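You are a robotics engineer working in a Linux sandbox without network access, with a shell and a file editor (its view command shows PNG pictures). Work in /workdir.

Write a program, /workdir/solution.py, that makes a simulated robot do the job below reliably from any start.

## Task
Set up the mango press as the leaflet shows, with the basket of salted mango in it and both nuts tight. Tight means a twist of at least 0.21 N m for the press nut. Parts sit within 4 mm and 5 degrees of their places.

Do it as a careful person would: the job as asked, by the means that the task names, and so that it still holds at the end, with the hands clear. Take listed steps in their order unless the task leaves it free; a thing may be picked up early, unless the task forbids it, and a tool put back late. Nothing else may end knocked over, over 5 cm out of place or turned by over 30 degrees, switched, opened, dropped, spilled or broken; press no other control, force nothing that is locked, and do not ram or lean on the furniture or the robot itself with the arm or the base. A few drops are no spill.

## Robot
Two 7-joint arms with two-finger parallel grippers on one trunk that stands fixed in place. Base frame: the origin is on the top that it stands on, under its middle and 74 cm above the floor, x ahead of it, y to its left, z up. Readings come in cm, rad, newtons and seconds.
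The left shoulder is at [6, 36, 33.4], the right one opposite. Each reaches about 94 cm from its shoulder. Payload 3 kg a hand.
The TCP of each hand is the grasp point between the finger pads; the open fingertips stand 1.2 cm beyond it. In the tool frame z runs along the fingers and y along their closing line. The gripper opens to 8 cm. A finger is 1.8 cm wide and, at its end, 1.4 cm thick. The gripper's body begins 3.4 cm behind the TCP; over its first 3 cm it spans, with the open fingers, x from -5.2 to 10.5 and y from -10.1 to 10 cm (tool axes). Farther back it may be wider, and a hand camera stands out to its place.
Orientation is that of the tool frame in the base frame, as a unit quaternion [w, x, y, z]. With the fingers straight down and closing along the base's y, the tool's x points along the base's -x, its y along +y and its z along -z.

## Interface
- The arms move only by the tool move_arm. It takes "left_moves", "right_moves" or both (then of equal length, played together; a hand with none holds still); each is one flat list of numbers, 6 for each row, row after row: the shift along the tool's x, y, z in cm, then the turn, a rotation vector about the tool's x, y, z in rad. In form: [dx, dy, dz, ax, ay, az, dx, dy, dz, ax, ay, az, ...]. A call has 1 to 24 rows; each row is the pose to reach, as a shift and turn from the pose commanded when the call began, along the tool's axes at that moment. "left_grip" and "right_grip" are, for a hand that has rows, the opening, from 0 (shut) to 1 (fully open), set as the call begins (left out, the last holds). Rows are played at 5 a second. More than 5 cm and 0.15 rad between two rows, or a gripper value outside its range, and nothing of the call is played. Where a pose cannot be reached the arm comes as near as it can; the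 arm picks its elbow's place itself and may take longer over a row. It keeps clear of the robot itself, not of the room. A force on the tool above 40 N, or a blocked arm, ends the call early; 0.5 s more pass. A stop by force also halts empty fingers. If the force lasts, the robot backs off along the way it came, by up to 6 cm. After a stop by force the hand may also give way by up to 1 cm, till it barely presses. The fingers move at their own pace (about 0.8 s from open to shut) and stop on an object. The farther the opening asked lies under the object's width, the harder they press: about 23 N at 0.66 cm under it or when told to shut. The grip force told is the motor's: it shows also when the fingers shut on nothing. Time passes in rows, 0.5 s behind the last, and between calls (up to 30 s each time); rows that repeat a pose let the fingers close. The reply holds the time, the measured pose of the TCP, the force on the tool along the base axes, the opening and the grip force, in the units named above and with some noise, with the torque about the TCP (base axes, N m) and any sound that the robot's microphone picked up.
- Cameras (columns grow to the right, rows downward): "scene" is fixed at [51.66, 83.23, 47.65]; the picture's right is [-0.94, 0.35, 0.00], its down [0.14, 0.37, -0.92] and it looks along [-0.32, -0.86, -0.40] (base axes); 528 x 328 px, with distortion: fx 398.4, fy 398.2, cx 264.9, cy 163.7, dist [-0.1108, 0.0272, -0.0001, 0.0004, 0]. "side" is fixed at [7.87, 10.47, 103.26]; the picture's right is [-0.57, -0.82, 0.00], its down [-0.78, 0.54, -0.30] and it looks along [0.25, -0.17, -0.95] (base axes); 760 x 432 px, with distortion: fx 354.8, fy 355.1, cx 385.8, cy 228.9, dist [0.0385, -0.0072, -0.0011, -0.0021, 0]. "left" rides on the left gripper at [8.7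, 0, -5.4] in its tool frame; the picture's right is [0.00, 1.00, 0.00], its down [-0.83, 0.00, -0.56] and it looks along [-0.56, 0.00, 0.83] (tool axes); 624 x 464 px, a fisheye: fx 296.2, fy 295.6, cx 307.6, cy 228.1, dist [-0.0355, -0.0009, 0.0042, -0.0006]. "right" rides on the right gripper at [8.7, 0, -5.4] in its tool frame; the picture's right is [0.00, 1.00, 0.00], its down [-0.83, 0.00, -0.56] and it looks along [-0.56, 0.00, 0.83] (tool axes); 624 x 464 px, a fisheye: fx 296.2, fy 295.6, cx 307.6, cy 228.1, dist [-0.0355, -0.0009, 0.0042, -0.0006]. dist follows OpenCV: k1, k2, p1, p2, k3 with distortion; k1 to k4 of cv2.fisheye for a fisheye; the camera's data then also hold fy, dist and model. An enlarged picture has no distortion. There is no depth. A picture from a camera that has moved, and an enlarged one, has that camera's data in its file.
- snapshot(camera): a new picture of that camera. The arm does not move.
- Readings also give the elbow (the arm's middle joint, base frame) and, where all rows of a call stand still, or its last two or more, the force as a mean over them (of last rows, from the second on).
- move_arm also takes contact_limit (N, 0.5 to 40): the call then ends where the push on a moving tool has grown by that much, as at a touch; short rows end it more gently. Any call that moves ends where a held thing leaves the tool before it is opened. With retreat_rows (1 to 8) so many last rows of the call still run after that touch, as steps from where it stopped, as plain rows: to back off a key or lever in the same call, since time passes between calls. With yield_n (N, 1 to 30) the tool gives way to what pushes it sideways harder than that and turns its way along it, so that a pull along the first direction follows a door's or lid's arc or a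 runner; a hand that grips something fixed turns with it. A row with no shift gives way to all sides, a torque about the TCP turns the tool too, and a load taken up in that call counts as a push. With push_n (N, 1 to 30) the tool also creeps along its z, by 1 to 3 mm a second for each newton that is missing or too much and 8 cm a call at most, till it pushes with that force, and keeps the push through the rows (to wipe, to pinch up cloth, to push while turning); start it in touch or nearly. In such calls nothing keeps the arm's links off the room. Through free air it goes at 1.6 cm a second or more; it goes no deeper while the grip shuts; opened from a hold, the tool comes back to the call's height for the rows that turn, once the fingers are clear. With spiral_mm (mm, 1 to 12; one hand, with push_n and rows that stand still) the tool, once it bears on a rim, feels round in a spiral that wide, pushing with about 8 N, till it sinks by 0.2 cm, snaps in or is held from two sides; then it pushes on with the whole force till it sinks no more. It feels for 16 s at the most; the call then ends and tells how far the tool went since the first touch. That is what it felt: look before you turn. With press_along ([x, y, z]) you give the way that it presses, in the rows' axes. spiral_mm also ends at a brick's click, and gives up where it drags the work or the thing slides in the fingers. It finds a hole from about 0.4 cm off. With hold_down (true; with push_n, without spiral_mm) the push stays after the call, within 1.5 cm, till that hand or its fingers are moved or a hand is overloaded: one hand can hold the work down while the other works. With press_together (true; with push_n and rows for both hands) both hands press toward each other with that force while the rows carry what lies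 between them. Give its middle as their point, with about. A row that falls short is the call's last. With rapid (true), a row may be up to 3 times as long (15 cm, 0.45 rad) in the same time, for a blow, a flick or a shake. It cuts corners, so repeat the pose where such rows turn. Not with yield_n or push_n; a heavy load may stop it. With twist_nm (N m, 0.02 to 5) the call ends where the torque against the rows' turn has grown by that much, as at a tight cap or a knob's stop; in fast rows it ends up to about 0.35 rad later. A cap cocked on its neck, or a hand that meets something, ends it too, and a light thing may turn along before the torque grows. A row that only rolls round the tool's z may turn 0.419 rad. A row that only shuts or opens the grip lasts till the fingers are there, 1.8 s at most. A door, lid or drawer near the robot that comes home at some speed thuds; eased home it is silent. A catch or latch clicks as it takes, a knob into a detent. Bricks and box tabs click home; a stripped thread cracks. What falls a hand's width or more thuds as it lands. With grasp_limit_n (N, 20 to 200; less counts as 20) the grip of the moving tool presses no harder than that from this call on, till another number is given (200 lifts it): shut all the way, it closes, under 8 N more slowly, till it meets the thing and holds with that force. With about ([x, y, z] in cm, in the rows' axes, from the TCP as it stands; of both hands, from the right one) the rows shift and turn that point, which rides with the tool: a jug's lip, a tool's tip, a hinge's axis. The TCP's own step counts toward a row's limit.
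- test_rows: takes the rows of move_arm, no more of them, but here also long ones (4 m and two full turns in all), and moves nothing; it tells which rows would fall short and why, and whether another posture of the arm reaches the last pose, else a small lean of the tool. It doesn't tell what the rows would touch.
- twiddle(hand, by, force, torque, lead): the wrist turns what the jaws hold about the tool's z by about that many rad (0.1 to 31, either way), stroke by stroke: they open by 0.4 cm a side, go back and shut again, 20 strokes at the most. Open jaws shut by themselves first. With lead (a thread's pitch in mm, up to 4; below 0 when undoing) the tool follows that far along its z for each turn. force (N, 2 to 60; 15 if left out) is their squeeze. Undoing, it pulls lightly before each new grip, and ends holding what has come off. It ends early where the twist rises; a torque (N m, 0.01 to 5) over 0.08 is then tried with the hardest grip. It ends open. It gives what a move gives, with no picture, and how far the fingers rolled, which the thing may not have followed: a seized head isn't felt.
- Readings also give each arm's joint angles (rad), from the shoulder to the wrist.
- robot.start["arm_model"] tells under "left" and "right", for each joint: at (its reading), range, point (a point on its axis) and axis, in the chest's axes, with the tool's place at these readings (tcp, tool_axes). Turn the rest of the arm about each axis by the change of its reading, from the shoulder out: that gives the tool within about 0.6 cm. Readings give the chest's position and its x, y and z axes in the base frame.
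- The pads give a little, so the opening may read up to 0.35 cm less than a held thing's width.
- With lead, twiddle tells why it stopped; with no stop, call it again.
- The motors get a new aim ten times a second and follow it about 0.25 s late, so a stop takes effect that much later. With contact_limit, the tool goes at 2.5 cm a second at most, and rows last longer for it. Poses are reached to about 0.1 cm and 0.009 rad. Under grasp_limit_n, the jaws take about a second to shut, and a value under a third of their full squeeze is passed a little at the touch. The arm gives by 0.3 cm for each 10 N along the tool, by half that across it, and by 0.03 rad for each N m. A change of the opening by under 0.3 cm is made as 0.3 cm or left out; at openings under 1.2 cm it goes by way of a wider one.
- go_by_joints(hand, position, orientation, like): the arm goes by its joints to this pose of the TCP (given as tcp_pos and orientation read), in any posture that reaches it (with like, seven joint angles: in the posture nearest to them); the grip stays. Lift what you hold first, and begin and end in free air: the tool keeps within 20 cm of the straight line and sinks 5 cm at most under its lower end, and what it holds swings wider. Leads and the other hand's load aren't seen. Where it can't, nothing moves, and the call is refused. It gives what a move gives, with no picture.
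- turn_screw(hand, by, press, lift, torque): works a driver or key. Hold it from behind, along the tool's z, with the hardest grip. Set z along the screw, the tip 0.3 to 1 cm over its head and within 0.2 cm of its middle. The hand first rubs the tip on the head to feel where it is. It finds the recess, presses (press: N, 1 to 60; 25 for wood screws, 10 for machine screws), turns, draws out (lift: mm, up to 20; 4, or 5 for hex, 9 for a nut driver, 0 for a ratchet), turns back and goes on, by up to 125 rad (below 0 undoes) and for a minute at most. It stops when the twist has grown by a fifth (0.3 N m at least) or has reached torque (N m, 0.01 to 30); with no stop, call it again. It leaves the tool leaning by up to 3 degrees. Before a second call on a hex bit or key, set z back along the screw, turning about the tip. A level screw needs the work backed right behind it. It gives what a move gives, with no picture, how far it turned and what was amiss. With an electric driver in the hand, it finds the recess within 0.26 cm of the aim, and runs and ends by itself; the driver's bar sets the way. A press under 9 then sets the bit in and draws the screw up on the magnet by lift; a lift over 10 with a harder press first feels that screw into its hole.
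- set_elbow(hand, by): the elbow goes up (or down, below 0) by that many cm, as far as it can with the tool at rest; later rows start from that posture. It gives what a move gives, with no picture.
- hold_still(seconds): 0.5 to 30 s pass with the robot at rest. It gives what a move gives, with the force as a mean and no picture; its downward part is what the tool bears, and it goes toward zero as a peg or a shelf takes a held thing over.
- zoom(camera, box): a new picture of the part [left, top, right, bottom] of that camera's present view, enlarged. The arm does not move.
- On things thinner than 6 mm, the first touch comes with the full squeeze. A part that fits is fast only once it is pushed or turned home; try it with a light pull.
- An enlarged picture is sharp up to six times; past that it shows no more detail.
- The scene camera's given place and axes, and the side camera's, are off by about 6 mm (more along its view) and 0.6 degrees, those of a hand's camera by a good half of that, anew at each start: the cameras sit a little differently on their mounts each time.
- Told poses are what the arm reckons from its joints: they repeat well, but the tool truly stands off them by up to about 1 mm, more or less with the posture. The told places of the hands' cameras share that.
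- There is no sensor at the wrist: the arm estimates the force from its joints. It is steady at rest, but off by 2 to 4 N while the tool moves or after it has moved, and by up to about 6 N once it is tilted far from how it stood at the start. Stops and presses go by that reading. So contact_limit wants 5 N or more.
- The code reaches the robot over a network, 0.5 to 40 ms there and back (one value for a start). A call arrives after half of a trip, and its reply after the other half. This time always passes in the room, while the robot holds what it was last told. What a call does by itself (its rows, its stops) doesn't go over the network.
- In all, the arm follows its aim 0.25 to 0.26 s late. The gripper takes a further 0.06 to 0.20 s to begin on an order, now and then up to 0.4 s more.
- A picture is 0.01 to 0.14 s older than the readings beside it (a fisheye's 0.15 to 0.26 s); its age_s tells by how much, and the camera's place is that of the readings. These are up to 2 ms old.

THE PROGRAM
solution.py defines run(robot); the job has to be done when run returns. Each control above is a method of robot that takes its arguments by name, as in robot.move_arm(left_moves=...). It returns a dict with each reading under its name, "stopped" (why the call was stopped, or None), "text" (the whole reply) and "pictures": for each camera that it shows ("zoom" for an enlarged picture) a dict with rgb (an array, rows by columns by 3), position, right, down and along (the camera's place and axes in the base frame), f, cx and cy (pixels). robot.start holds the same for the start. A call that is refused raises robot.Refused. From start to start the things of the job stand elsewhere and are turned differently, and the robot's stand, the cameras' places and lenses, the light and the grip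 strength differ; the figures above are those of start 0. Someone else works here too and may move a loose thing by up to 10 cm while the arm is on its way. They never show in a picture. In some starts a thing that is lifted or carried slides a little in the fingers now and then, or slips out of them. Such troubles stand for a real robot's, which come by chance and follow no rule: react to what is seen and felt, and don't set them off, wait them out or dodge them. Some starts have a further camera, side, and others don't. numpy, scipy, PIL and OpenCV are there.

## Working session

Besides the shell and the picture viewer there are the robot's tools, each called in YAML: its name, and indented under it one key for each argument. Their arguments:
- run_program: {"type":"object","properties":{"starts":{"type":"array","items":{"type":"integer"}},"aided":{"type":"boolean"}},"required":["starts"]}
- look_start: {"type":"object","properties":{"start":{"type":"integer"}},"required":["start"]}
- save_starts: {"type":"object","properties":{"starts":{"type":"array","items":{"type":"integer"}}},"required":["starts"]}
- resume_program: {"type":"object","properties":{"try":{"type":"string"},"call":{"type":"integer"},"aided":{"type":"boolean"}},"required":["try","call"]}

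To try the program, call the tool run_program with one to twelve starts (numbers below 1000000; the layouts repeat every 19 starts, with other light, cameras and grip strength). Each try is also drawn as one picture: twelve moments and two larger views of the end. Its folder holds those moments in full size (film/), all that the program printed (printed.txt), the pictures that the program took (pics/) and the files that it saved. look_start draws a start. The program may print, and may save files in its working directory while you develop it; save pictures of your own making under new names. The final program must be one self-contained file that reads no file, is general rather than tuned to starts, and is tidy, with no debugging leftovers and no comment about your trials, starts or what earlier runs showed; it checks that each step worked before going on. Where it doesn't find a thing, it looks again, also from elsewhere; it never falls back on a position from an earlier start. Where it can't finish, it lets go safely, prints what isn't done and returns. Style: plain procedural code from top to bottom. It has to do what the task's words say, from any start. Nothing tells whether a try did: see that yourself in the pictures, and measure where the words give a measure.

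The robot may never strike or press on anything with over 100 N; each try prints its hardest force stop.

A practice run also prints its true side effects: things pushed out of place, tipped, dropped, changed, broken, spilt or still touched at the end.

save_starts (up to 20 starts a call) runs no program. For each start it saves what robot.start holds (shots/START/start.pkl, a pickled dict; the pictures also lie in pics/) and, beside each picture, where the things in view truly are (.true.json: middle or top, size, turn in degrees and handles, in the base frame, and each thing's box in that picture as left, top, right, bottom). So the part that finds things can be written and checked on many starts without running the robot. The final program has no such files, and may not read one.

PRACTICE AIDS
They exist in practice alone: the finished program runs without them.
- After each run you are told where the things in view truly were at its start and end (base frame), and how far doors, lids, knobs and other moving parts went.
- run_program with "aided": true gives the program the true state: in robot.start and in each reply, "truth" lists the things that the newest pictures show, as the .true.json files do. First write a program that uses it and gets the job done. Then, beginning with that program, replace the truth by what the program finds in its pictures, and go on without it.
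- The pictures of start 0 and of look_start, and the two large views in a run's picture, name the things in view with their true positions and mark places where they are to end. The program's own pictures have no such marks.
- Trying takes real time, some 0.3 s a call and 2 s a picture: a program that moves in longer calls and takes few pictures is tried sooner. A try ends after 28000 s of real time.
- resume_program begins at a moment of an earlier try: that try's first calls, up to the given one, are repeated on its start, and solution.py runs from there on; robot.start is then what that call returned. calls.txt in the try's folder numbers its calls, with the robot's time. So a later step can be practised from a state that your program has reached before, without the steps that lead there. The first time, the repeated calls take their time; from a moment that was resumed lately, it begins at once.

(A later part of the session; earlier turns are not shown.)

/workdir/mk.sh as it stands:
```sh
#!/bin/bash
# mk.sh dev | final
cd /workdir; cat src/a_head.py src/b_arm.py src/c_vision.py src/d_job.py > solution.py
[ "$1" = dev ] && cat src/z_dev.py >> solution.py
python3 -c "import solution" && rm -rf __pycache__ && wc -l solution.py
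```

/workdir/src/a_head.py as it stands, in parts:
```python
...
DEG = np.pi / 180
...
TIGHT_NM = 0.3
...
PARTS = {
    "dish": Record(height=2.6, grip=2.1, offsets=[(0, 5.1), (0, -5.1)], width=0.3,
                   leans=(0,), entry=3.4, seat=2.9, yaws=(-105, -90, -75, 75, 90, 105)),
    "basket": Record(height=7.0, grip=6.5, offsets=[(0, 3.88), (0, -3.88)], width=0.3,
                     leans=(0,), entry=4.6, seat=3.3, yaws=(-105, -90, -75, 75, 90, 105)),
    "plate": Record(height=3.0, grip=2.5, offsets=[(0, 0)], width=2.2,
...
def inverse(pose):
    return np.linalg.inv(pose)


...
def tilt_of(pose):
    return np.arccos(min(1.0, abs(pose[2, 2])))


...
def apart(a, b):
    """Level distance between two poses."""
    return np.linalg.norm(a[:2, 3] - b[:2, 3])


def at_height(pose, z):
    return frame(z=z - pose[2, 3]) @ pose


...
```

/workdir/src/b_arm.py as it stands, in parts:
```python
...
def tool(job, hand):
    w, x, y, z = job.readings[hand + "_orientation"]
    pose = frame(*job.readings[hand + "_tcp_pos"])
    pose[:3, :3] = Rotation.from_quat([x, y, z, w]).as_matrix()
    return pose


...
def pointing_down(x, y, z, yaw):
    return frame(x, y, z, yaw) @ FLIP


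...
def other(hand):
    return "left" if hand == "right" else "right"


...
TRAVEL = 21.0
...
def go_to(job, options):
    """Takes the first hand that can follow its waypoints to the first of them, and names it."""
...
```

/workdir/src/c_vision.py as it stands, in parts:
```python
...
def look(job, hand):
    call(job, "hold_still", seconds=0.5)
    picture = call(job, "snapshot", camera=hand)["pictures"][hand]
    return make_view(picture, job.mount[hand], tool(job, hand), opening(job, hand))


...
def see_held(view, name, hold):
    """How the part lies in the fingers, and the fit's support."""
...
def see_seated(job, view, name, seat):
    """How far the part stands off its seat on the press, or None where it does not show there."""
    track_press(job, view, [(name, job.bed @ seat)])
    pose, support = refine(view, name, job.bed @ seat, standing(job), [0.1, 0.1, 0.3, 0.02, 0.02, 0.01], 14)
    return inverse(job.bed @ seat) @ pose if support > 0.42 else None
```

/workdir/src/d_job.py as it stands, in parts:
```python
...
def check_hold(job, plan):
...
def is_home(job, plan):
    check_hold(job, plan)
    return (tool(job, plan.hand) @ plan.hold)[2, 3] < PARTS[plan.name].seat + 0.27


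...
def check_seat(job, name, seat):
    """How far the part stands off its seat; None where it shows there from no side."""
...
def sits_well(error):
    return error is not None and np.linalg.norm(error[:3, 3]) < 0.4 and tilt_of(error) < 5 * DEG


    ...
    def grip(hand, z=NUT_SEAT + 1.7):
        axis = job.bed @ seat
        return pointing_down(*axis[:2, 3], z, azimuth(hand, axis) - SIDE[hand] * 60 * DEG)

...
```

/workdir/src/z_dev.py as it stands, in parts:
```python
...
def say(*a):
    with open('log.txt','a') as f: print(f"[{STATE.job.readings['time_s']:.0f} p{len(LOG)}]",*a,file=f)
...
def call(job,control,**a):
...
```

```bash
cd /workdir && cat src/d_job.py; cat src/z_dev.py
```

```text
# ---------------------------------------------------------------- finding the way about

def survey(job, inward=0):
    """Both hands look along the board, each from its own end."""
    for hand in (job.hand, other(job.hand)):
        vantage = pointing_down(44, (27 - inward) * SIDE[hand], 34, -90 * DEG * SIDE[hand])
        must(travel(job, hand, vantage), "going to look at the board")
    return [look(job, hand) for hand in HANDS]


def tune_camera(job, hand, first_view):
    """Looks at the bed from three more sides and learns how this hand's camera sits."""
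    views = [first_view]
    for yaw, z, ahead in ((30, 22, 1), (-60, 30, -2), (-150, 22, 1)):
        vantage = job.bed @ pointing_down(0, 0, z - BOARD_TOP, yaw * DEG * SIDE[hand]) @ frame(ahead)
        if go_to(job, [(hand, [vantage])]):
            views.append(look(job, hand))
    mount, bed, board, support = calibrate(views, job.bed, job.board)
    if len(views) < 3 or support < 0.55:
        return False
    job.mount[hand], job.bed, job.board = job.mount[hand] @ mount, bed, board
    first_view.eye = first_view.eye @ mount
    return True


def get_bearings(job):
    """Finds the board and the bed and tunes both cameras. Gives two views of the board."""
    for hand in HANDS:
        must(rise(job, hand, 34, 3.0), "raising the hands")
    for inward in (0, 7, -5):
        views = survey(job, inward)
        board, bed = find_base(views, "board"), find_base(views, "bed")
        if board is not None and bed is not None:
            job.board, job.bed = board, bed
            if tune_camera(job, "right", views[1]) and tune_camera(job, "left", views[0]):
                return views
    raise Trouble("the press bed was not found")


def take_stock(job, views):
    """Lists the loose parts that these views show. Tells whether that is all of them."""
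    job.loose, complete = [], True
    for name in ("basket", "plate", "bar", "dish", "block", "nut"):
        wanted = (2 if name == "nut" else 1) - sum(name == built for built, _ in job.built)
        hits = [hit for view in views if wanted for hit in find(job, view, name, standing(job) + job.loose)]
        for pose, sure in sorted(hits, key=lambda hit: -hit[1]):
            if wanted and sure > SURE and all(apart(pose, taken) > 2.5 for _, taken in job.loose):
                job.loose.append((name, pose))
                wanted -= 1
        complete &= not wanted
    return complete


def search(job, views):
    """Takes stock, and looks from further places as long as a part is missing."""
    for x, y, yaw in ((2, -17, 0), (2, 17, 0), (0, -8, -90), (0, 8, 90)):
        if take_stock(job, views):
            return
        vantage = job.board @ pointing_down(x, y, 30, yaw * DEG)
        hands = sorted(HANDS, key=lambda hand: awkwardness(hand, vantage, 8, obstacles(job)))
        hand = go_to(job, [(hand, [vantage]) for hand in hands])
        if hand:
            views = views + [look(job, hand)]
    take_stock(job, views)


def place_of(job, name):
    if all(name != loose for loose, _ in job.loose):
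        search(job, survey(job))
    for loose, pose in job.loose:
        if name == loose:
            return pose
    raise Trouble(f"the {name} was not found")


# ---------------------------------------------------------------- picking up

def aim_grasp(job, plan):
    """Looks at the part from where the hand is and lays the grasp on it."""
    name, place = plan.name, place_of(job, plan.name)
    view = look(job, plan.hand)
    job.loose = [thing for thing in job.loose if thing[1] is not place]
    screens = standing(job) + job.loose
    pose, sure = locate(job, view, name, place, screens, 0.25)
    for elsewhere, surer in find(job, view, name, screens):
        if surer > sure + 0.1:
            pose, sure = elsewhere, surer
    if sure < SURE:
        raise Trouble(f"the {name} is no longer where it was")
    job.loose.insert(0, (name, pose))
    turn = wrap(2 * (yaw_of(pose) - yaw_of(place))) / 2
    if apart(pose, place) > 0.7 or abs(turn) > 5 * DEG:
        raise Trouble(f"the {name} has been moved")
    plan.grasp = frame(*pose[:3, 3], turn) @ frame(*-place[:3, 3]) @ plan.grasp


def go_down(job, plan, goal):
    stopped = move(job, plan.hand, goal, 0.5, contact_limit=9) or settle(job, plan.hand, goal)
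    if stopped:
        job.barred.append((plan.hand, plan.grasp))
        job.loose = []
    must(stopped, f"reaching for the {plan.name}")


def pick_up(job, name, seat):
    part = PARTS[name]
    plan = plan_carry(job, name, place_of(job, name), seat)
    hand = plan.hand
    stopped = travel(job, hand, drawn_back(plan.grasp, carry_height(name)))
    if stopped:
        job.barred.append((hand, plan.grasp))
    must(stopped, f"going to the {name}")
    set_jaws(job, hand, free_width(name))
    aim_grasp(job, plan)
    go_down(job, plan, drawn_back(plan.grasp, BOARD_TOP + part.height + 2.5))
    aim_grasp(job, plan)
    go_down(job, plan, plan.grasp)
    job.carried = plan
    set_jaws(job, hand, 0)
    if not max(0.04, part.width - 0.5) < opening(job, hand) < part.width + 0.4:
        raise Trouble(f"the fingers did not close on the {name}")
    must(rise(job, hand, carry_height(name), 1.5), f"lifting the {name}")
    return plan


def let_go(job):
    """Puts back what the working hand still holds, and takes the hand up."""
    plan, hand = job.carried, job.hand
    if plan:
        here = tool(job, hand)
        if opening(job, hand) > 0.04 and np.linalg.norm(here[:3, 3] - plan.grasp[:3, 3]) > 0.5:
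            height = carry_height(plan.name)
            if apart(here, drawn_back(plan.grasp, here[2, 3])) > 1:
                move(job, hand, at_height(here, height), 1.0)
                move(job, hand, drawn_back(plan.grasp, height), 2.0)
            move(job, hand, plan.grasp, 0.5, contact_limit=8)
        set_jaws(job, hand, free_width(plan.name))
        job.carried = None
    rise(job, hand, TRAVEL)


# ---------------------------------------------------------------- building

def tool_for(job, plan, foot):
    """Where the tool has to be for the held part to stand over its seat with its foot at this height."""
    return frame(z=foot - PARTS[plan.name].seat) @ job.bed @ plan.seat @ inverse(plan.hold)


def check_hold(job, plan):
    view = look(job, plan.hand)
    hold, support = see_held(view, plan.name, plan.hold)
    if opening(job, plan.hand) < 0.04 or support < SURE:
        raise Trouble(f"the {plan.name} does not lie in the fingers as it should")
    plan.hold = hold
    return view


def line_up(job, plan):
    """Measures the held part and the press in one picture. Tells how far the press has moved."""
    view = check_hold(job, plan)
    return track_press(job, view, [(plan.name, view.tool @ plan.hold)])


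def is_home(job, plan):
    check_hold(job, plan)
    return (tool(job, plan.hand) @ plan.hold)[2, 3] < PARTS[plan.name].seat + 0.27


def set_down(job, plan):
    name, hand, part = plan.name, plan.hand, PARTS[plan.name]
    doing, high = f"bringing the {name} to the press", carry_height(name) - part.grip
    for attempt in range(4):
        must(move(job, hand, at_height(tool(job, hand), carry_height(name)), 1.0), doing)
        must(move(job, hand, tool_for(job, plan, high), 2.0), doing)
        line_up(job, plan)
        must(move(job, hand, tool_for(job, plan, high), 1.0), doing)
        if move(job, hand, tool_for(job, plan, part.entry + 0.8), 0.5, contact_limit=9) or line_up(job, plan) > 0.5:
            continue
        must(settle(job, hand, tool_for(job, plan, part.entry + 0.4)), doing)
        move(job, hand, tool_for(job, plan, part.seat - 0.35), 0.2, contact_limit=8)
        if is_home(job, plan):
            return
        if attempt:
            down = [float(value) for value in -tool(job, hand)[2, :3]]
            call(job, "move_arm", **{hand + "_moves": [0.0] * 12}, push_n=7, spiral_mm=3, press_along=down)
            if is_home(job, plan):
                return
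    raise Trouble(f"the {name} did not go into its place")


def check_seat(job, name, seat):
    """How far the part stands off its seat; None where it shows there from no side."""
    error = see_seated(job, look(job, job.hand), name, seat)
    for yaw in (50, -50):
        if error is None:
            vantage = job.bed @ seat @ pointing_down(0, 0, 0, yaw * DEG)
            if go_to(job, [(job.hand, [at_height(vantage, TRAVEL + 3)])]):
                error = see_seated(job, look(job, job.hand), name, seat)
    return error


def sits_well(error):
    return error is not None and np.linalg.norm(error[:3, 3]) < 0.4 and tilt_of(error) < 5 * DEG


def put_on(job, name, seat):
    """Fetches the part and seats it on the press. Gives its pose there."""
    plan = pick_up(job, name, seat)
    set_down(job, plan)
    set_jaws(job, plan.hand, PARTS[name].width + 1.2)
    job.carried = None
    place = place_of(job, name)
    job.loose = [thing for thing in job.loose if thing[1] is not place]
    must(rise(job, plan.hand, max(TRAVEL, tool(job, plan.hand)[2, 3] + 5)), f"leaving the {name}")
    if not sits_well(check_seat(job, name, plan.seat)):
        raise Trouble(f"the {name} does not sit in its place")
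    return plan.seat


def run_down(job, hand, grip, turns, torque):
    """Turns the nut on. Tells whether the twist rose to that torque."""
    must(move(job, hand, grip, 0.4, contact_limit=8) or settle(job, hand, grip), "reaching for the nut on its post")
    reply = call(job, "twiddle", hand=hand, by=turns * 2 * np.pi, lead=PITCH_MM, torque=torque)
    stopped = reply["stopped"] or ""
    if "hold nothing" in stopped:
        raise Trouble("the nut has come off its post")
    return "twist" in stopped


def tighten(job, start):
    """Screws the nut down from the top of its post. Gives its pose there."""
    seat = at_height(start, NUT_SEAT - BOARD_TOP)

    def grip(hand, z=NUT_SEAT + 1.7):
        axis = job.bed @ seat
        return pointing_down(*axis[:2, 3], z, azimuth(hand, axis) - SIDE[hand] * 60 * DEG)

    hand = go_to(job, [(hand, [grip(hand, TRAVEL), grip(hand)]) for hand in (job.hand, other(job.hand))])
    if not hand:
        raise Trouble("neither hand can get at the nut on its post")
    set_jaws(job, hand, free_width("nut"))
    for _ in range(3):
        track_press(job, look(job, hand), [("nut", job.bed @ start)])
        must(settle(job, hand, grip(hand, TRAVEL)), "reaching for the nut on its post")
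        tight = any(run_down(job, hand, grip(hand), 4.9, TIGHT_NM) for _ in range(4))
        if tight:
            run_down(job, hand, grip(hand), 0.4, TIGHT_NM + 0.1)
        must(rise(job, hand, TRAVEL, 1.0), "leaving the nut")
        if sits_well(check_seat(job, "nut", seat)) and tight:
            return seat
        must(travel(job, hand, grip(hand, TRAVEL)), "going back to the nut")
    raise Trouble("the nut did not come down tight")


def build(job, name, y):
    """Puts one part on the press, with fresh tries where something goes wrong."""
    for tries_left in range(6, -1, -1):
        try:
            pose = put_on(job, name, frame(0, y, PARTS[name].seat - BOARD_TOP))
            job.built.append((name, tighten(job, pose) if name == "nut" else pose))
            return
        except Trouble as trouble:
            if not tries_left:
                raise
            print(f"Trying the {name} again: {trouble}.")
            let_go(job)


def run(robot):
    job = Record(robot=robot, readings=robot.start, hand="left", mount={hand: np.eye(4) for hand in HANDS},
                 board=None, bed=None, loose=[], built=[], barred=[], carried=None)
    steps = [("dish", 0), ("basket", 0), ("plate", 0), ("block", 0), ("bar", 0), ("nut", POST), ("nut", -POST)]
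    try:
        search(job, get_bearings(job))
        for name, y in steps:
            build(job, name, y)
        print("The mango press is set up, and both nuts are tight.")
    except (Trouble, robot.Refused) as trouble:
        let_go(job)
        print(f"Stopped: {trouble}. Not done: {', '.join(name for name, _ in steps[len(job.built):])}.")
    travel(job, job.hand, aside(job.hand))


# ==== DEV HOOKS
import pickle, time
NAMES={'brine dish':'dish','mango basket':'basket','pressing plate':'plate','pressure block':'block','press bar':'bar','press nut':'nut','press bed':'bed'}
LOG=[]; STATE=Record(job=None,truth=None,worst=0)
def say(*a):
    with open('log.txt','a') as f: print(f"[{STATE.job.readings['time_s']:.0f} p{len(LOG)}]",*a,file=f)
def r2(a): return np.round(a,2).tolist()
_call=call
def call(job,control,**a):
    STATE.job=job
    r=_call(job,control,**a)
    if r.get('truth'): STATE.truth=r['truth']
    if 'right_elbow' in r and job.board is not None:
        gap=r['right_elbow'][1]-job.board[1,3]+52
        if gap<2: say('ELBOW gap',round(gap,1),r['right_elbow'],r['right_tcp_pos'])
    if control=='test_rows' and 'fall short' in r['text']: say('  no:',r['text'][:110].replace('\n',' '))
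    if control=='twiddle': say('twiddle',a,r.get('fingers rolled'),r.get('strokes'),r['stopped'],r[a['hand']+'_tcp_pos'],r[a['hand']+'_wrist_force'])
    elif r['stopped']: say('  stop',control,r['stopped'][:110],r.get(job.hand+'_tcp_pos'),r.get(job.hand+'_wrist_force'))
    if 'spiral_mm' in a or control in('go_by_joints','set_elbow'): say(control,a if 'spiral_mm' in a else '',r['text'][-300:].replace('\n',' ') if 'spiral_mm' in a else '')
    for line in r['text'].split('\n'):
        if line.lower().startswith(('sound','heard')): say('SOUND',line)
    return r
_look=look
def look(job,hand):
    STATE.truth=None; v=_look(job,hand); T=[]
    for t in STATE.truth or []:
        if t['name'] in NAMES:
            n=NAMES[t['name']]; c=t['centre']
            T.append((n,frame(c[0],c[1],c[2]-t['size'][2]/2 if n!='bed' else 0.8,(t['yaw']+(90 if n=='bed' else 0))*DEG),t['tilt']))
    import sys
    LOG.append(dict(tag=sys._getframe(1).f_code.co_name,hand=hand,pic={k:x for k,x in v.lens.items() if k!='rgb'},tool=v.tool,opening=opening(job,hand),T=T,bed=job.bed,board=job.board,built=list(job.built),loose=list(job.loose),mount=job.mount[hand],time=job.readings['time_s'],plan=job.carried and dict(vars(job.carried))))
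    pickle.dump(LOG,open('log.pkl','wb')); v.T=T
    return v
def off(view,name,pose):
    c=[(p,t) for n,p,t in view.T if n==name]
    if not c: return ''
    p,t=min(c,key=lambda a:np.linalg.norm(a[0][:3,3]-pose[:3,3])); return f"err {r2((pose-p)[:3,3])} tilt {t} yaw {yaw_of(p)/DEG:.0f}"
def hook(name,show):
    f=globals()[name]
    def g(*a,**k):
        r=f(*a,**k); show(r,*a,**k); return r
    globals()[name]=g
hook('calibrate',lambda r,*a:say('calib',r2(r[0][:3,3]),r2(r[1][:2,3]),r2(r[2][:2,3]),round(r[3],2)))
hook('take_stock',lambda r,job,views:say('stock',r,[(n,r2(p[:3,3])) for n,p in job.loose]))
hook('plan_carry',lambda c,job,name,place,seat:say('PLAN',name,c.hand,r2(c.grasp[:3,3]),round(yaw_of(c.grasp@FLIP)/DEG),'->',round(yaw_of(c.seat)/DEG),'lean',round(tilt_of(c.grasp)/DEG),'cost',round(c.cost,1),'room',round(clearance(c.hand,c.grasp,free_width(name),obstacles(job,place)),1)))
hook('locate',lambda r,job,view,name,guess,screens,spread:spread==0.25 and say('  locate',name,r2(r[0][:3,3]),round(r[1],2),off(view,name,r[0])))
hook('see_held',lambda r,view,name,hold:say('  held',name,r2(r[0][:3,3]),r2(turn_of(r[0]@inverse(hold))/DEG),'foot',r2((view.tool@r[0])[2,3]),round(r[1],2),'open',LOG[-1]['opening'],off(view,name,view.tool@r[0])))
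hook('fit_press',lambda r,job,view,guess,screens,spread:say('  press',r2(r[0][:3,3]),round(yaw_of(r[0])/DEG,1),round(r[1],2),off(view,'bed',r[0])))
hook('refine',lambda r,view,name,pose,screens,spread,reach=8:spread[3]==0.02 and say('  seated',name,r2((inverse(pose)@r[0])[:3,3]),round(tilt_of(r[0])/DEG,1),round(r[1],2),off(view,name,r[0])))
_let_go=let_go
def let_go(job):
    import sys; say('LET GO',sys.exc_info()[1]); _let_go(job)
```

```bash
cd /workdir && ls runs | tail -8 && ls runs/020_start4
```

```text
019_start25
019_start26
019_start27
019_start28
019_start29
019_start30
020_start20
020_start4
calls.txt
film
film.png
log.pkl
log.txt
pics
printed.txt
solution.py
```

```bash
cd /workdir && cut -c1-210 runs/020_start4/log.txt | grep -v "no: " | head -150
```

```text
[22 p3] go_by_joints  
[30 p5] calib [0.04, 0.0, 0.03] [33.12, 3.31] [33.1, 3.31] 0.68
[47 p8] calib [-0.1, 0.28, -0.11] [33.0, 3.28] [32.97, 3.33] 0.64
[47 p8] stock True [('basket', [40.41, -16.14, 0.8]), ('plate', [23.84, 22.64, 0.8]), ('bar', [23.86, -18.96, 0.8]), ('dish', [38.14, 22.85, 0.8]), ('block', [21.04, 32.63, 0.8]), ('nut', [39.11, -26.33, 0.8]),
[56 p8] PLAN dish right [33.73, 20.3, 2.9] 120 -> 90 lean 0 cost 4.8 room 1.5
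[62 p9]   locate dish [38.33, 22.77, 0.79] 0.61 err [0.13, -0.03, -0.01] tilt 0 yaw -90
[73 p10]   locate dish [38.29, 22.76, 0.81] 0.62 err [0.09, -0.04, 0.01] tilt 0 yaw -90
[86 p11]   held dish [0.2, -5.07, 2.15] [-0.06, 0.27, 0.0] foot 18.9 0.71 open 0.22 err [0.13, 0.0, -0.0] tilt 0 yaw -122
[86 p11]   press [33.14, 3.26, 0.83] -0.0 0.6 err [0.14, -0.04, 0.03] tilt 0 yaw 0
[95 p12]   held dish [0.2, -5.06, 2.14] [-0.12, 0.13, 0.0] foot 4.23 0.74 open 0.22 err [0.1, -0.04, -0.07] tilt 0 yaw -122
[95 p12]   press [33.1, 3.26, 0.91] -0.0 0.77 err [0.1, -0.04, 0.11] tilt 0 yaw 0
[99 p12]   stop move_arm stopped in row 6 (right hand): the force on the tool changed by as much as was asked; the commanded pose now l [28.07, 3.49, 4.97] [-0.5, -1.1, -0.8]
[100 p13]   held dish [0.2, -5.06, 2.13] [-0.04, 0.21, -0.0] foot 2.86 0.7 open 0.22 err [0.14, -0.03, -0.04] tilt 0 yaw -123
[104 p14]   press [33.14, 3.28, 0.87] 0.1 0.65 err [0.14, -0.02, 0.07] tilt 0 yaw 0
[104 p14]   seated dish [-0.01, -0.02, -0.11] 0.5 0.7 err [0.16, -0.03, -0.05] tilt 0 yaw -123
[104 p14] PLAN basket right [36.53, -16.14, 7.3] 90 -> 90 lean 0 cost 4.2 room 3.3
[108 p15]   locate basket [40.42, -16.1, 0.8] 0.54 err [0.12, -0.0, 0.0] tilt 0 yaw -113
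[119 p16]   locate basket [40.39, -16.15, 0.85] 0.55 err [0.09, -0.05, 0.05] tilt 0 yaw -113
[132 p17]   held basket [0.05, -3.86, 6.46] [0.01, 0.03, 0.0] foot 18.58 0.6 open 0.37 err [0.09, -0.02, 0.08] tilt 0 yaw -113
[132 p17]   press [33.12, 3.27, 0.78] -0.0 0.7 err [0.12, -0.03, -0.02] tilt 0 yaw 0
[140 p18]   held basket [0.05, -3.84, 6.39] [0.01, -0.27, 0.0] foot 5.46 0.64 open 0.37 err [0.1, -0.04, 0.16] tilt 0 yaw -113
[140 p18]   press [33.12, 3.25, 0.87] 0.0 0.64 err [0.12, -0.05, 0.07] tilt 0 yaw 0
[145 p18]   stop move_arm stopped in row 11 (right hand): the force on the tool changed by as much as was asked; the commanded pose now  [29.23, 3.44, 9.87] [1.3, -1.7, 0.1]
[146 p19]   held basket [0.06, -3.84, 6.4] [0.1, 0.02, 0.0] foot 3.45 0.57 open 0.37 err [0.11, -0.11, 0.15] tilt 0 yaw -114
[149 p20]   press [33.11, 3.26, 0.88] 0.0 0.66 err [0.11, -0.04, 0.08] tilt 0 yaw 0
[149 p20]   seated basket [0.02, 0.01, 0.0] 0.3 0.6 err [0.1, -0.02, 0.08] tilt 0 yaw -114
[149 p20] PLAN plate right [23.84, 22.64, 3.3] 135 -> 130 lean 0 cost 3.1 room 3.0
[154 p21]   locate plate [24.1, 22.68, 0.8] 0.61 err [0.1, -0.02, -0.0] tilt 0 yaw 82
[164 p22]   locate plate [24.08, 22.65, 0.85] 0.58 err [0.08, -0.05, 0.05] tilt 0 yaw 82
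[177 p23]   held plate [-0.04, -0.0, 2.48] [0.0, -0.08, 0.0] foot 18.54 0.63 open 2.09 err [0.08, -0.03, 0.04] tilt 1 yaw 81
[177 p23]   press [33.14, 3.24, 0.91] -0.0 0.51 err [0.14, -0.06, 0.11] tilt 0 yaw 0
[182 p24]   held plate [-0.05, 0.01, 2.49] [0.03, 0.01, -0.0] foot 11.13 0.6 open 2.09 err [0.06, -0.03, 0.13] tilt 1 yaw 81
[182 p24]   press [33.13, 3.22, 0.93] -0.0 0.5 err [0.13, -0.08, 0.13] tilt 0 yaw 0
[188 p24]   stop move_arm stopped in row 13 (right hand): the force on the tool changed by as much as was asked; the commanded pose now  [33.19, 3.21, 11.07] [1.3, -0.4, 1.7]
[189 p25]   held plate [0.03, -0.03, 2.46] [0.01, -0.09, 0.0] foot 8.61 0.4 open 2.09 err [0.13, -0.1, 0.11] tilt 0 yaw 81
[192 p26]   press [33.16, 3.26, 0.89] 0.2 0.57 err [0.16, -0.04, 0.09] tilt 0 yaw 0
[192 p26]   seated plate [-0.03, -0.02, -0.02] 0.3 0.62 err [0.09, -0.05, 0.07] tilt 0 yaw 81
[192 p26] PLAN block right [21.04, 32.63, 4.56] 135 -> 130 lean 12 cost 7.1 room 7.0
[197 p27]   locate block [21.37, 32.68, 0.8] 0.61 err [0.07, -0.02, -0.0] tilt 0 yaw -58
[207 p28]   locate block [21.35, 32.66, 0.81] 0.61 err [0.05, -0.04, 0.01] tilt 0 yaw -58
[218 p28]   stop move_arm stopped in row 8 (right hand): the held thing left the tool; the commanded pose is now the measured one [28.57, 16.86, 22.14] [0.5, 1.4, -0.2]
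[218 p28] SOUND heard: thud
[218 p28] LET GO while bringing the block to the press: stopped in row 8 (right hand): the held thing left the tool
[233 p28] PLAN block right [21.35, 32.66, 4.41] 135 -> 130 lean 0 cost 4.5 room 9.4
[236 p29]   locate block [21.59, 32.74, 0.8] 0.08 err [-6.01, 13.24, -0.0] tilt 0 yaw -53
[236 p29] LET GO the block has been moved
[236 p29] PLAN block right [27.93, 20.0, 4.4] 75 -> 130 lean 0 cost 3.4 room 2.9
[239 p29] set_elbow  
[243 p30]   locate block [27.74, 19.44, 0.79] 0.57 err [0.14, -0.06, -0.01] tilt 0 yaw -53
[253 p31]   locate block [27.72, 19.49, 0.77] 0.62 err [0.12, -0.01, -0.03] tilt 0 yaw -53
[266 p32]   held block [-0.02, -0.02, 3.51] [-0.05, 0.3, 0.0] foot 18.6 0.59 open 3.98 err [0.04, -0.02, 0.1] tilt 0 yaw 2
[266 p32]   press [33.15, 3.28, 0.89] 0.2 0.56 err [0.15, -0.02, 0.09] tilt 0 yaw 0
[271 p33]   held block [0.02, -0.01, 3.5] [-0.02, -0.1, 0.0] foot 12.45 0.52 open 3.98 err [0.09, -0.02, 0.05] tilt 0 yaw 2
[271 p33]   press [33.15, 3.27, 0.89] 0.4 0.55 err [0.15, -0.03, 0.09] tilt 0 yaw 0
[277 p33]   stop move_arm stopped in row 16 (right hand): the force on the tool changed by as much as was asked; the commanded pose now  [33.15, 3.33, 12.89] [0.5, 0.2, 1.3]
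[278 p34]   held block [-0.06, 0.02, 3.59] [-0.18, 0.48, 0.0] foot 9.3 0.48 open 3.98 err [0.02, 0.05, 0.0] tilt 0 yaw 2
[282 p35]   press [33.15, 3.23, 0.92] 0.3 0.56 err [0.15, -0.07, 0.12] tilt 0 yaw 0
[282 p35]   seated block [0.13, -0.02, -0.38] 1.3 0.66 err [-0.01, 0.05, -0.26] tilt 0 yaw 2
[286 p35] PLAN bar left [23.86, -18.96, 2.2] -90 -> -90 lean 0 cost 4.4 room 2.0
[293 p36]   locate bar [23.86, -18.86, 0.79] 0.74 err [0.06, 0.04, -0.01] tilt 0 yaw -90
[305 p37]   locate bar [23.87, -18.88, 0.76] 0.78 err [0.07, 0.02, -0.04] tilt 0 yaw -90
[320 p38]   held bar [0.01, 0.01, 1.72] [-0.01, -0.25, -0.06] foot 19.42 0.68 open 2.71 err [0.07, -0.02, 0.02] tilt 0 yaw -90
[320 p38]   press [33.0, 3.26, 0.81] 0.2 0.86 err [0.0, -0.04, 0.01] tilt 0 yaw 0
[323 p39]   held bar [0.04, 0.01, 1.74] [-0.01, 0.04, -0.05] foot 17.3 0.68 open 2.71 err [0.03, 0.07, -0.0] tilt 0 yaw -90
[323 p39]   press [33.0, 3.28, 0.82] 0.2 0.71 err [0.0, -0.02, 0.02] tilt 0 yaw 0
[329 p39]   stop move_arm stopped in row 18 (left hand): the force on the tool changed by as much as was asked; the commanded pose now l [33.0, 3.22, 15.5] [1.0, 0.1, -0.6]
[330 p40]   held bar [0.03, 0.01, 1.73] [-0.0, 0.16, -0.08] foot 13.77 0.71 open 2.71 err [0.01, 0.06, -0.03] tilt 0 yaw -90
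[333 p41]   press [33.06, 3.31, 0.84] 0.2 0.57 err [0.06, 0.01, 0.04] tilt 0 yaw 0
[333 p41]   seated bar [0.11, -0.02, -0.15] 0.4 0.78 err [0.04, 0.0, -0.1] tilt 0 yaw -90
[337 p41] PLAN nut right [39.11, -26.33, 2.15] 15 -> 90 lean 0 cost 4.3 room 2.8
[341 p42]   locate nut [39.09, -26.35, 0.8] 0.77 err [0.09, -0.05, 0.0] tilt 0 yaw 78
[352 p43]   locate nut [38.87, -26.3, 0.8] 0.0 err [0.07, -8.8, -0.0] tilt 0 yaw 80
[352 p43] LET GO the nut has been moved
[355 p43] PLAN nut right [38.94, -17.38, 2.15] 0 -> 90 lean 0 cost 4.2 room 2.1
[358 p44]   locate nut [38.89, -17.52, 0.8] 0.79 err [0.09, -0.02, 0.0] tilt 0 yaw 80
[369 p45]   locate nut [38.98, -17.55, 0.81] 0.54 err [0.18, -0.05, 0.01] tilt 0 yaw 80
[376 p45]   stop move_arm stopped in row 5 (right hand): the held thing left the tool; the commanded pose is now the measured one [38.88, -17.56, 8.13] [1.5, -1.1, -0.9]
[376 p45] LET GO while lifting the nut: stopped in row 5 (right hand): the held thing left the tool
[379 p45] PLAN nut right [38.98, -17.55, 2.16] 30 -> 90 lean 0 cost 4.1 room 1.7
[383 p46]   locate nut [38.92, -17.63, 0.8] 0.71 err [0.12, -0.03, -0.0] tilt 0 yaw 75
[394 p47]   locate nut [38.94, -17.57, 0.81] 0.57 err [0.14, 0.03, 0.01] tilt 0 yaw 75
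[407 p48]   held nut [0.01, -0.08, 1.64] [-0.01, -0.14, -0.0] foot 19.52 0.7 open 2.86 err [0.08, 0.09, 0.02] tilt 0 yaw 135
[407 p48]   press [33.09, 3.18, 0.8] -0.1 0.63 err [0.09, -0.12, -0.0] tilt 0 yaw 0
[411 p49]   held nut [0.03, -0.08, 1.63] [-0.01, -0.2, 0.0] foot 17.29 0.68 open 2.86 err [0.12, 0.03, -0.01] tilt 1 yaw 135
[411 p49]   press [33.08, 3.17, 0.78] -0.1 0.64 err [0.08, -0.13, -0.02] tilt 0 yaw 0
[415 p49]   stop move_arm stopped in row 6 (right hand): the force on the tool changed by as much as was asked; the commanded pose now l [33.03, 11.15, 17.75] [0.4, 2.7, -0.9]
[416 p50]   held nut [0.01, -0.05, 1.58] [-0.0, -0.27, 0.0] foot 16.17 0.66 open 2.86 err [0.08, 0.03, 0.07] tilt 0 yaw 135
[419 p51]   press [33.08, 3.29, 0.78] -0.1 0.63 err [0.08, -0.01, -0.02] tilt 0 yaw 0
[419 p51]   seated nut [-0.1, 0.01, 0.17] 0.9 0.71 err [0.07, -0.11, 0.15] tilt 0 yaw 135
[422 p51] go_by_joints  
[425 p52]   press [33.07, 3.31, 0.8] -0.1 0.57 err [0.07, 0.01, 0.0] tilt 0 yaw 0
[501 p52] twiddle {'hand': 'right', 'by': 30.787608005179976, 'lead': 1.25, 'torque': 0.3} 19.024 7 None [33.02, 11.11, 16.63] [0.7, -0.4, 0.5]
[579 p52] twiddle {'hand': 'right', 'by': 30.787608005179976, 'lead': 1.25, 'torque': 0.3} 19.024 7 None [33.02, 11.12, 16.66] [1.5, -1.3, -0.4]
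[672 p52] twiddle {'hand': 'right', 'by': 30.787608005179976, 'lead': 1.25, 'torque': 0.3} 12.793 8 the twist at the wrist rose to the torque asked for [33.0, 11.29, 17.17] [1.9, -1.3, -1.0]
[684 p52] twiddle {'hand': 'right', 'by': 2.5132741228718345, 'lead': 1.25, 'torque': 0.4} 2.513 2 None [33.0, 11.22, 17.12] [0.3, 0.7, 0.0]
[686 p53]   press [33.14, 3.34, 0.77] -0.3 0.56 err [0.14, -0.06, -0.03] tilt 0 yaw 0
[686 p53]   seated nut [0.01, 0.08, 0.06] 0.8 0.66 err [0.1, -0.05, 0.03] tilt 0 yaw 122
[690 p53] PLAN nut left [29.6, -23.64, 2.15] -120 -> -120 lean 0 cost 3.9 room 2.0
[696 p54]   locate nut [29.62, -23.56, 0.8] 0.81 err [0.12, 0.04, 0.0] tilt 0 yaw -26
[705 p55]   locate nut [29.59, -23.63, 0.8] 0.58 err [0.09, -0.03, -0.0] tilt 0 yaw -26
[717 p56]   held nut [-0.06, 0.08, 1.29] [-0.01, 0.16, 0.0] foot 19.64 0.69 open 2.93 err [0.05, -0.11, 0.04] tilt 1 yaw -26
[717 p56]   press [33.04, 3.41, 0.85] -0.1 0.54 err [0.04, 0.01, 0.05] tilt 0 yaw 0
[721 p57]   held nut [-0.07, 0.08, 1.27] [0.02, 0.19, -0.0] foot 17.38 0.62 open 2.93 err [0.03, -0.1, 0.08] tilt 0 yaw -25
[721 p57]   press [33.04, 3.4, 0.83] -0.2 0.55 err [0.04, 0.0, 0.03] tilt 0 yaw 0
[724 p57]   stop move_arm stopped in row 6 (left hand): the force on the tool changed by as much as was asked; the commanded pose now li [33.01, -4.3, 17.47] [-1.6, -0.1, -5.1]
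[726 p58]   held nut [-0.09, 0.08, 1.26] [0.01, 0.07, 0.0] foot 16.21 0.67 open 2.88 err [0.03, -0.02, 0.11] tilt 0 yaw -21
[729 p59]   press [33.01, 3.44, 0.82] -0.2 0.53 err [0.01, 0.04, 0.02] tilt 0 yaw 0
[729 p59]   seated nut [-0.02, 0.03, 0.1] 0.4 0.7 err [0.03, 0.04, 0.11] tilt 0 yaw -21
[731 p59] go_by_joints  
[734 p60]   press [33.01, 3.44, 0.82] -0.3 0.55 err [0.01, 0.04, 0.02] tilt 0 yaw 0
[808 p60] twiddle {'hand': 'left', 'by': 30.787608005179976, 'lead': 1.25, 'torque': 0.3} 17.977 7 None [33.02, -4.38, 16.68] [-2.0, 0.8, -0.3]
[880 p60] twiddle {'hand': 'left', 'by': 30.787608005179976, 'lead': 1.25, 'torque': 0.3} 17.977 7 None [33.03, -4.37, 16.72] [-0.1, 0.9, -2.2]
[926 p60] twiddle {'hand': 'left', 'by': 30.787608005179976, 'lead': 1.25, 'torque': 0.3} 4.049 5 the twist at the wrist rose to the torque asked for [33.0, -4.32, 17.06] [0.9, 1.4, -2.3]
[948 p60] twiddle {'hand': 'left', 'by': 2.5132741228718345, 'lead': 1.25, 'torque': 0.4} 2.513 3 None [32.99, -4.37, 17.01] [-1.0, 0.9, -1.4]
[950 p61]   press [32.96, 3.36, 0.77] -0.2 0.49 err [-0.04, 0.06, -0.03] tilt 0 yaw 0
[950 p61]   seated nut [0.02, 0.08, 0.06] 0.2 0.61 err [0.09, 0.01, 0.02] tilt 0 yaw -34
[953 p61] go_by_joints  
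```

```bash
cd /workdir && python3 - <<'E'
import re
p='src/d_job.py'; s=open(p).read()
s=s.replace('''    if plan:
        here = tool(job, hand)
''','''    if plan:
        call(job, "hold_still", seconds=1.5)
        here = tool(job, hand)
''')
s=s.replace('''def is_home(job, plan):
    check_hold(job, plan)
    return (tool(job, plan.hand) @ plan.hold)[2, 3] < PARTS[plan.name].seat + 0.27
''','''def is_home(job, plan):
    """Whether the held part has come down to its seat. The press may hide much of it by now."""
    hold, support = see_held(look(job, plan.hand), plan.name, plan.hold)
    if support > 0.45:
        plan.hold = hold
    return (tool(job, plan.hand) @ plan.hold)[2, 3] < PARTS[plan.name].seat + 0.3
''')
old=s[s.index('def check_seat'):s.index('def put_on')]
new='''def sits_well(job, name, seat):
    """Whether the part shows on its seat, from where the hand is or else from two other sides."""
    for yaw in (None, 50, -50):
        if yaw:
            vantage = at_height(job.bed @ seat @ pointing_down(0, 0, 0, yaw * DEG), TRAVEL + 3)
            if not go_to(job, [(hand, [vantage]) for hand in (job.hand, other(job.hand))]):
                continue
        error, support = see_seated(job, look(job, job.hand), name, seat)
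        if support > 0.42 and apart(error, np.eye(4)) < 0.4 and error[2, 3] < 0.4 and tilt_of(error) < 5 * DEG:
            return True
    return False


'''
s=s.replace(old,new)
s=s.replace("if not sits_well(check_seat(job, name, plan.seat)):","if not sits_well(job, name, plan.seat):")
s=s.replace('if sits_well(check_seat(job, "nut", seat)) and tight:','if sits_well(job, "nut", seat) and tight:')
s=s.replace("grip(hand), 4.9, TIGHT_NM) for _ in range(4))","grip(hand), 2.8, TIGHT_NM) for _ in range(5))")
open(p,'w').write(s)
p='src/c_vision.py'; s=open(p).read()
s=s.replace('''"""How far the part stands off its seat on the press, or None where it does not show there."""''','''"""How far the part stands off its seat on the press, and the fit's support."""''')
s=s.replace("return inverse(job.bed @ seat) @ pose if support > 0.42 else None","return inverse(job.bed @ seat) @ pose, support")
open(p,'w').write(s)
p='src/z_dev.py'; s=open(p).read()
s=s.replace("    if 'spiral_mm' in a or","    if a.get(job.hand+'_grip')==0: say('  grip',r[job.hand+'_gripper_force'],r[job.hand+'_opening'])\n    if 'spiral_mm' in a or")
s=s.replace("r[a['hand']+'_wrist_force'])\n    elif","r[a['hand']+'_wrist_force'],r[a['hand']+'_wrist_torque'])\n    elif")
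open(p,'w').write(s)
E
./mk.sh dev
```

```text
1110 solution.py
```

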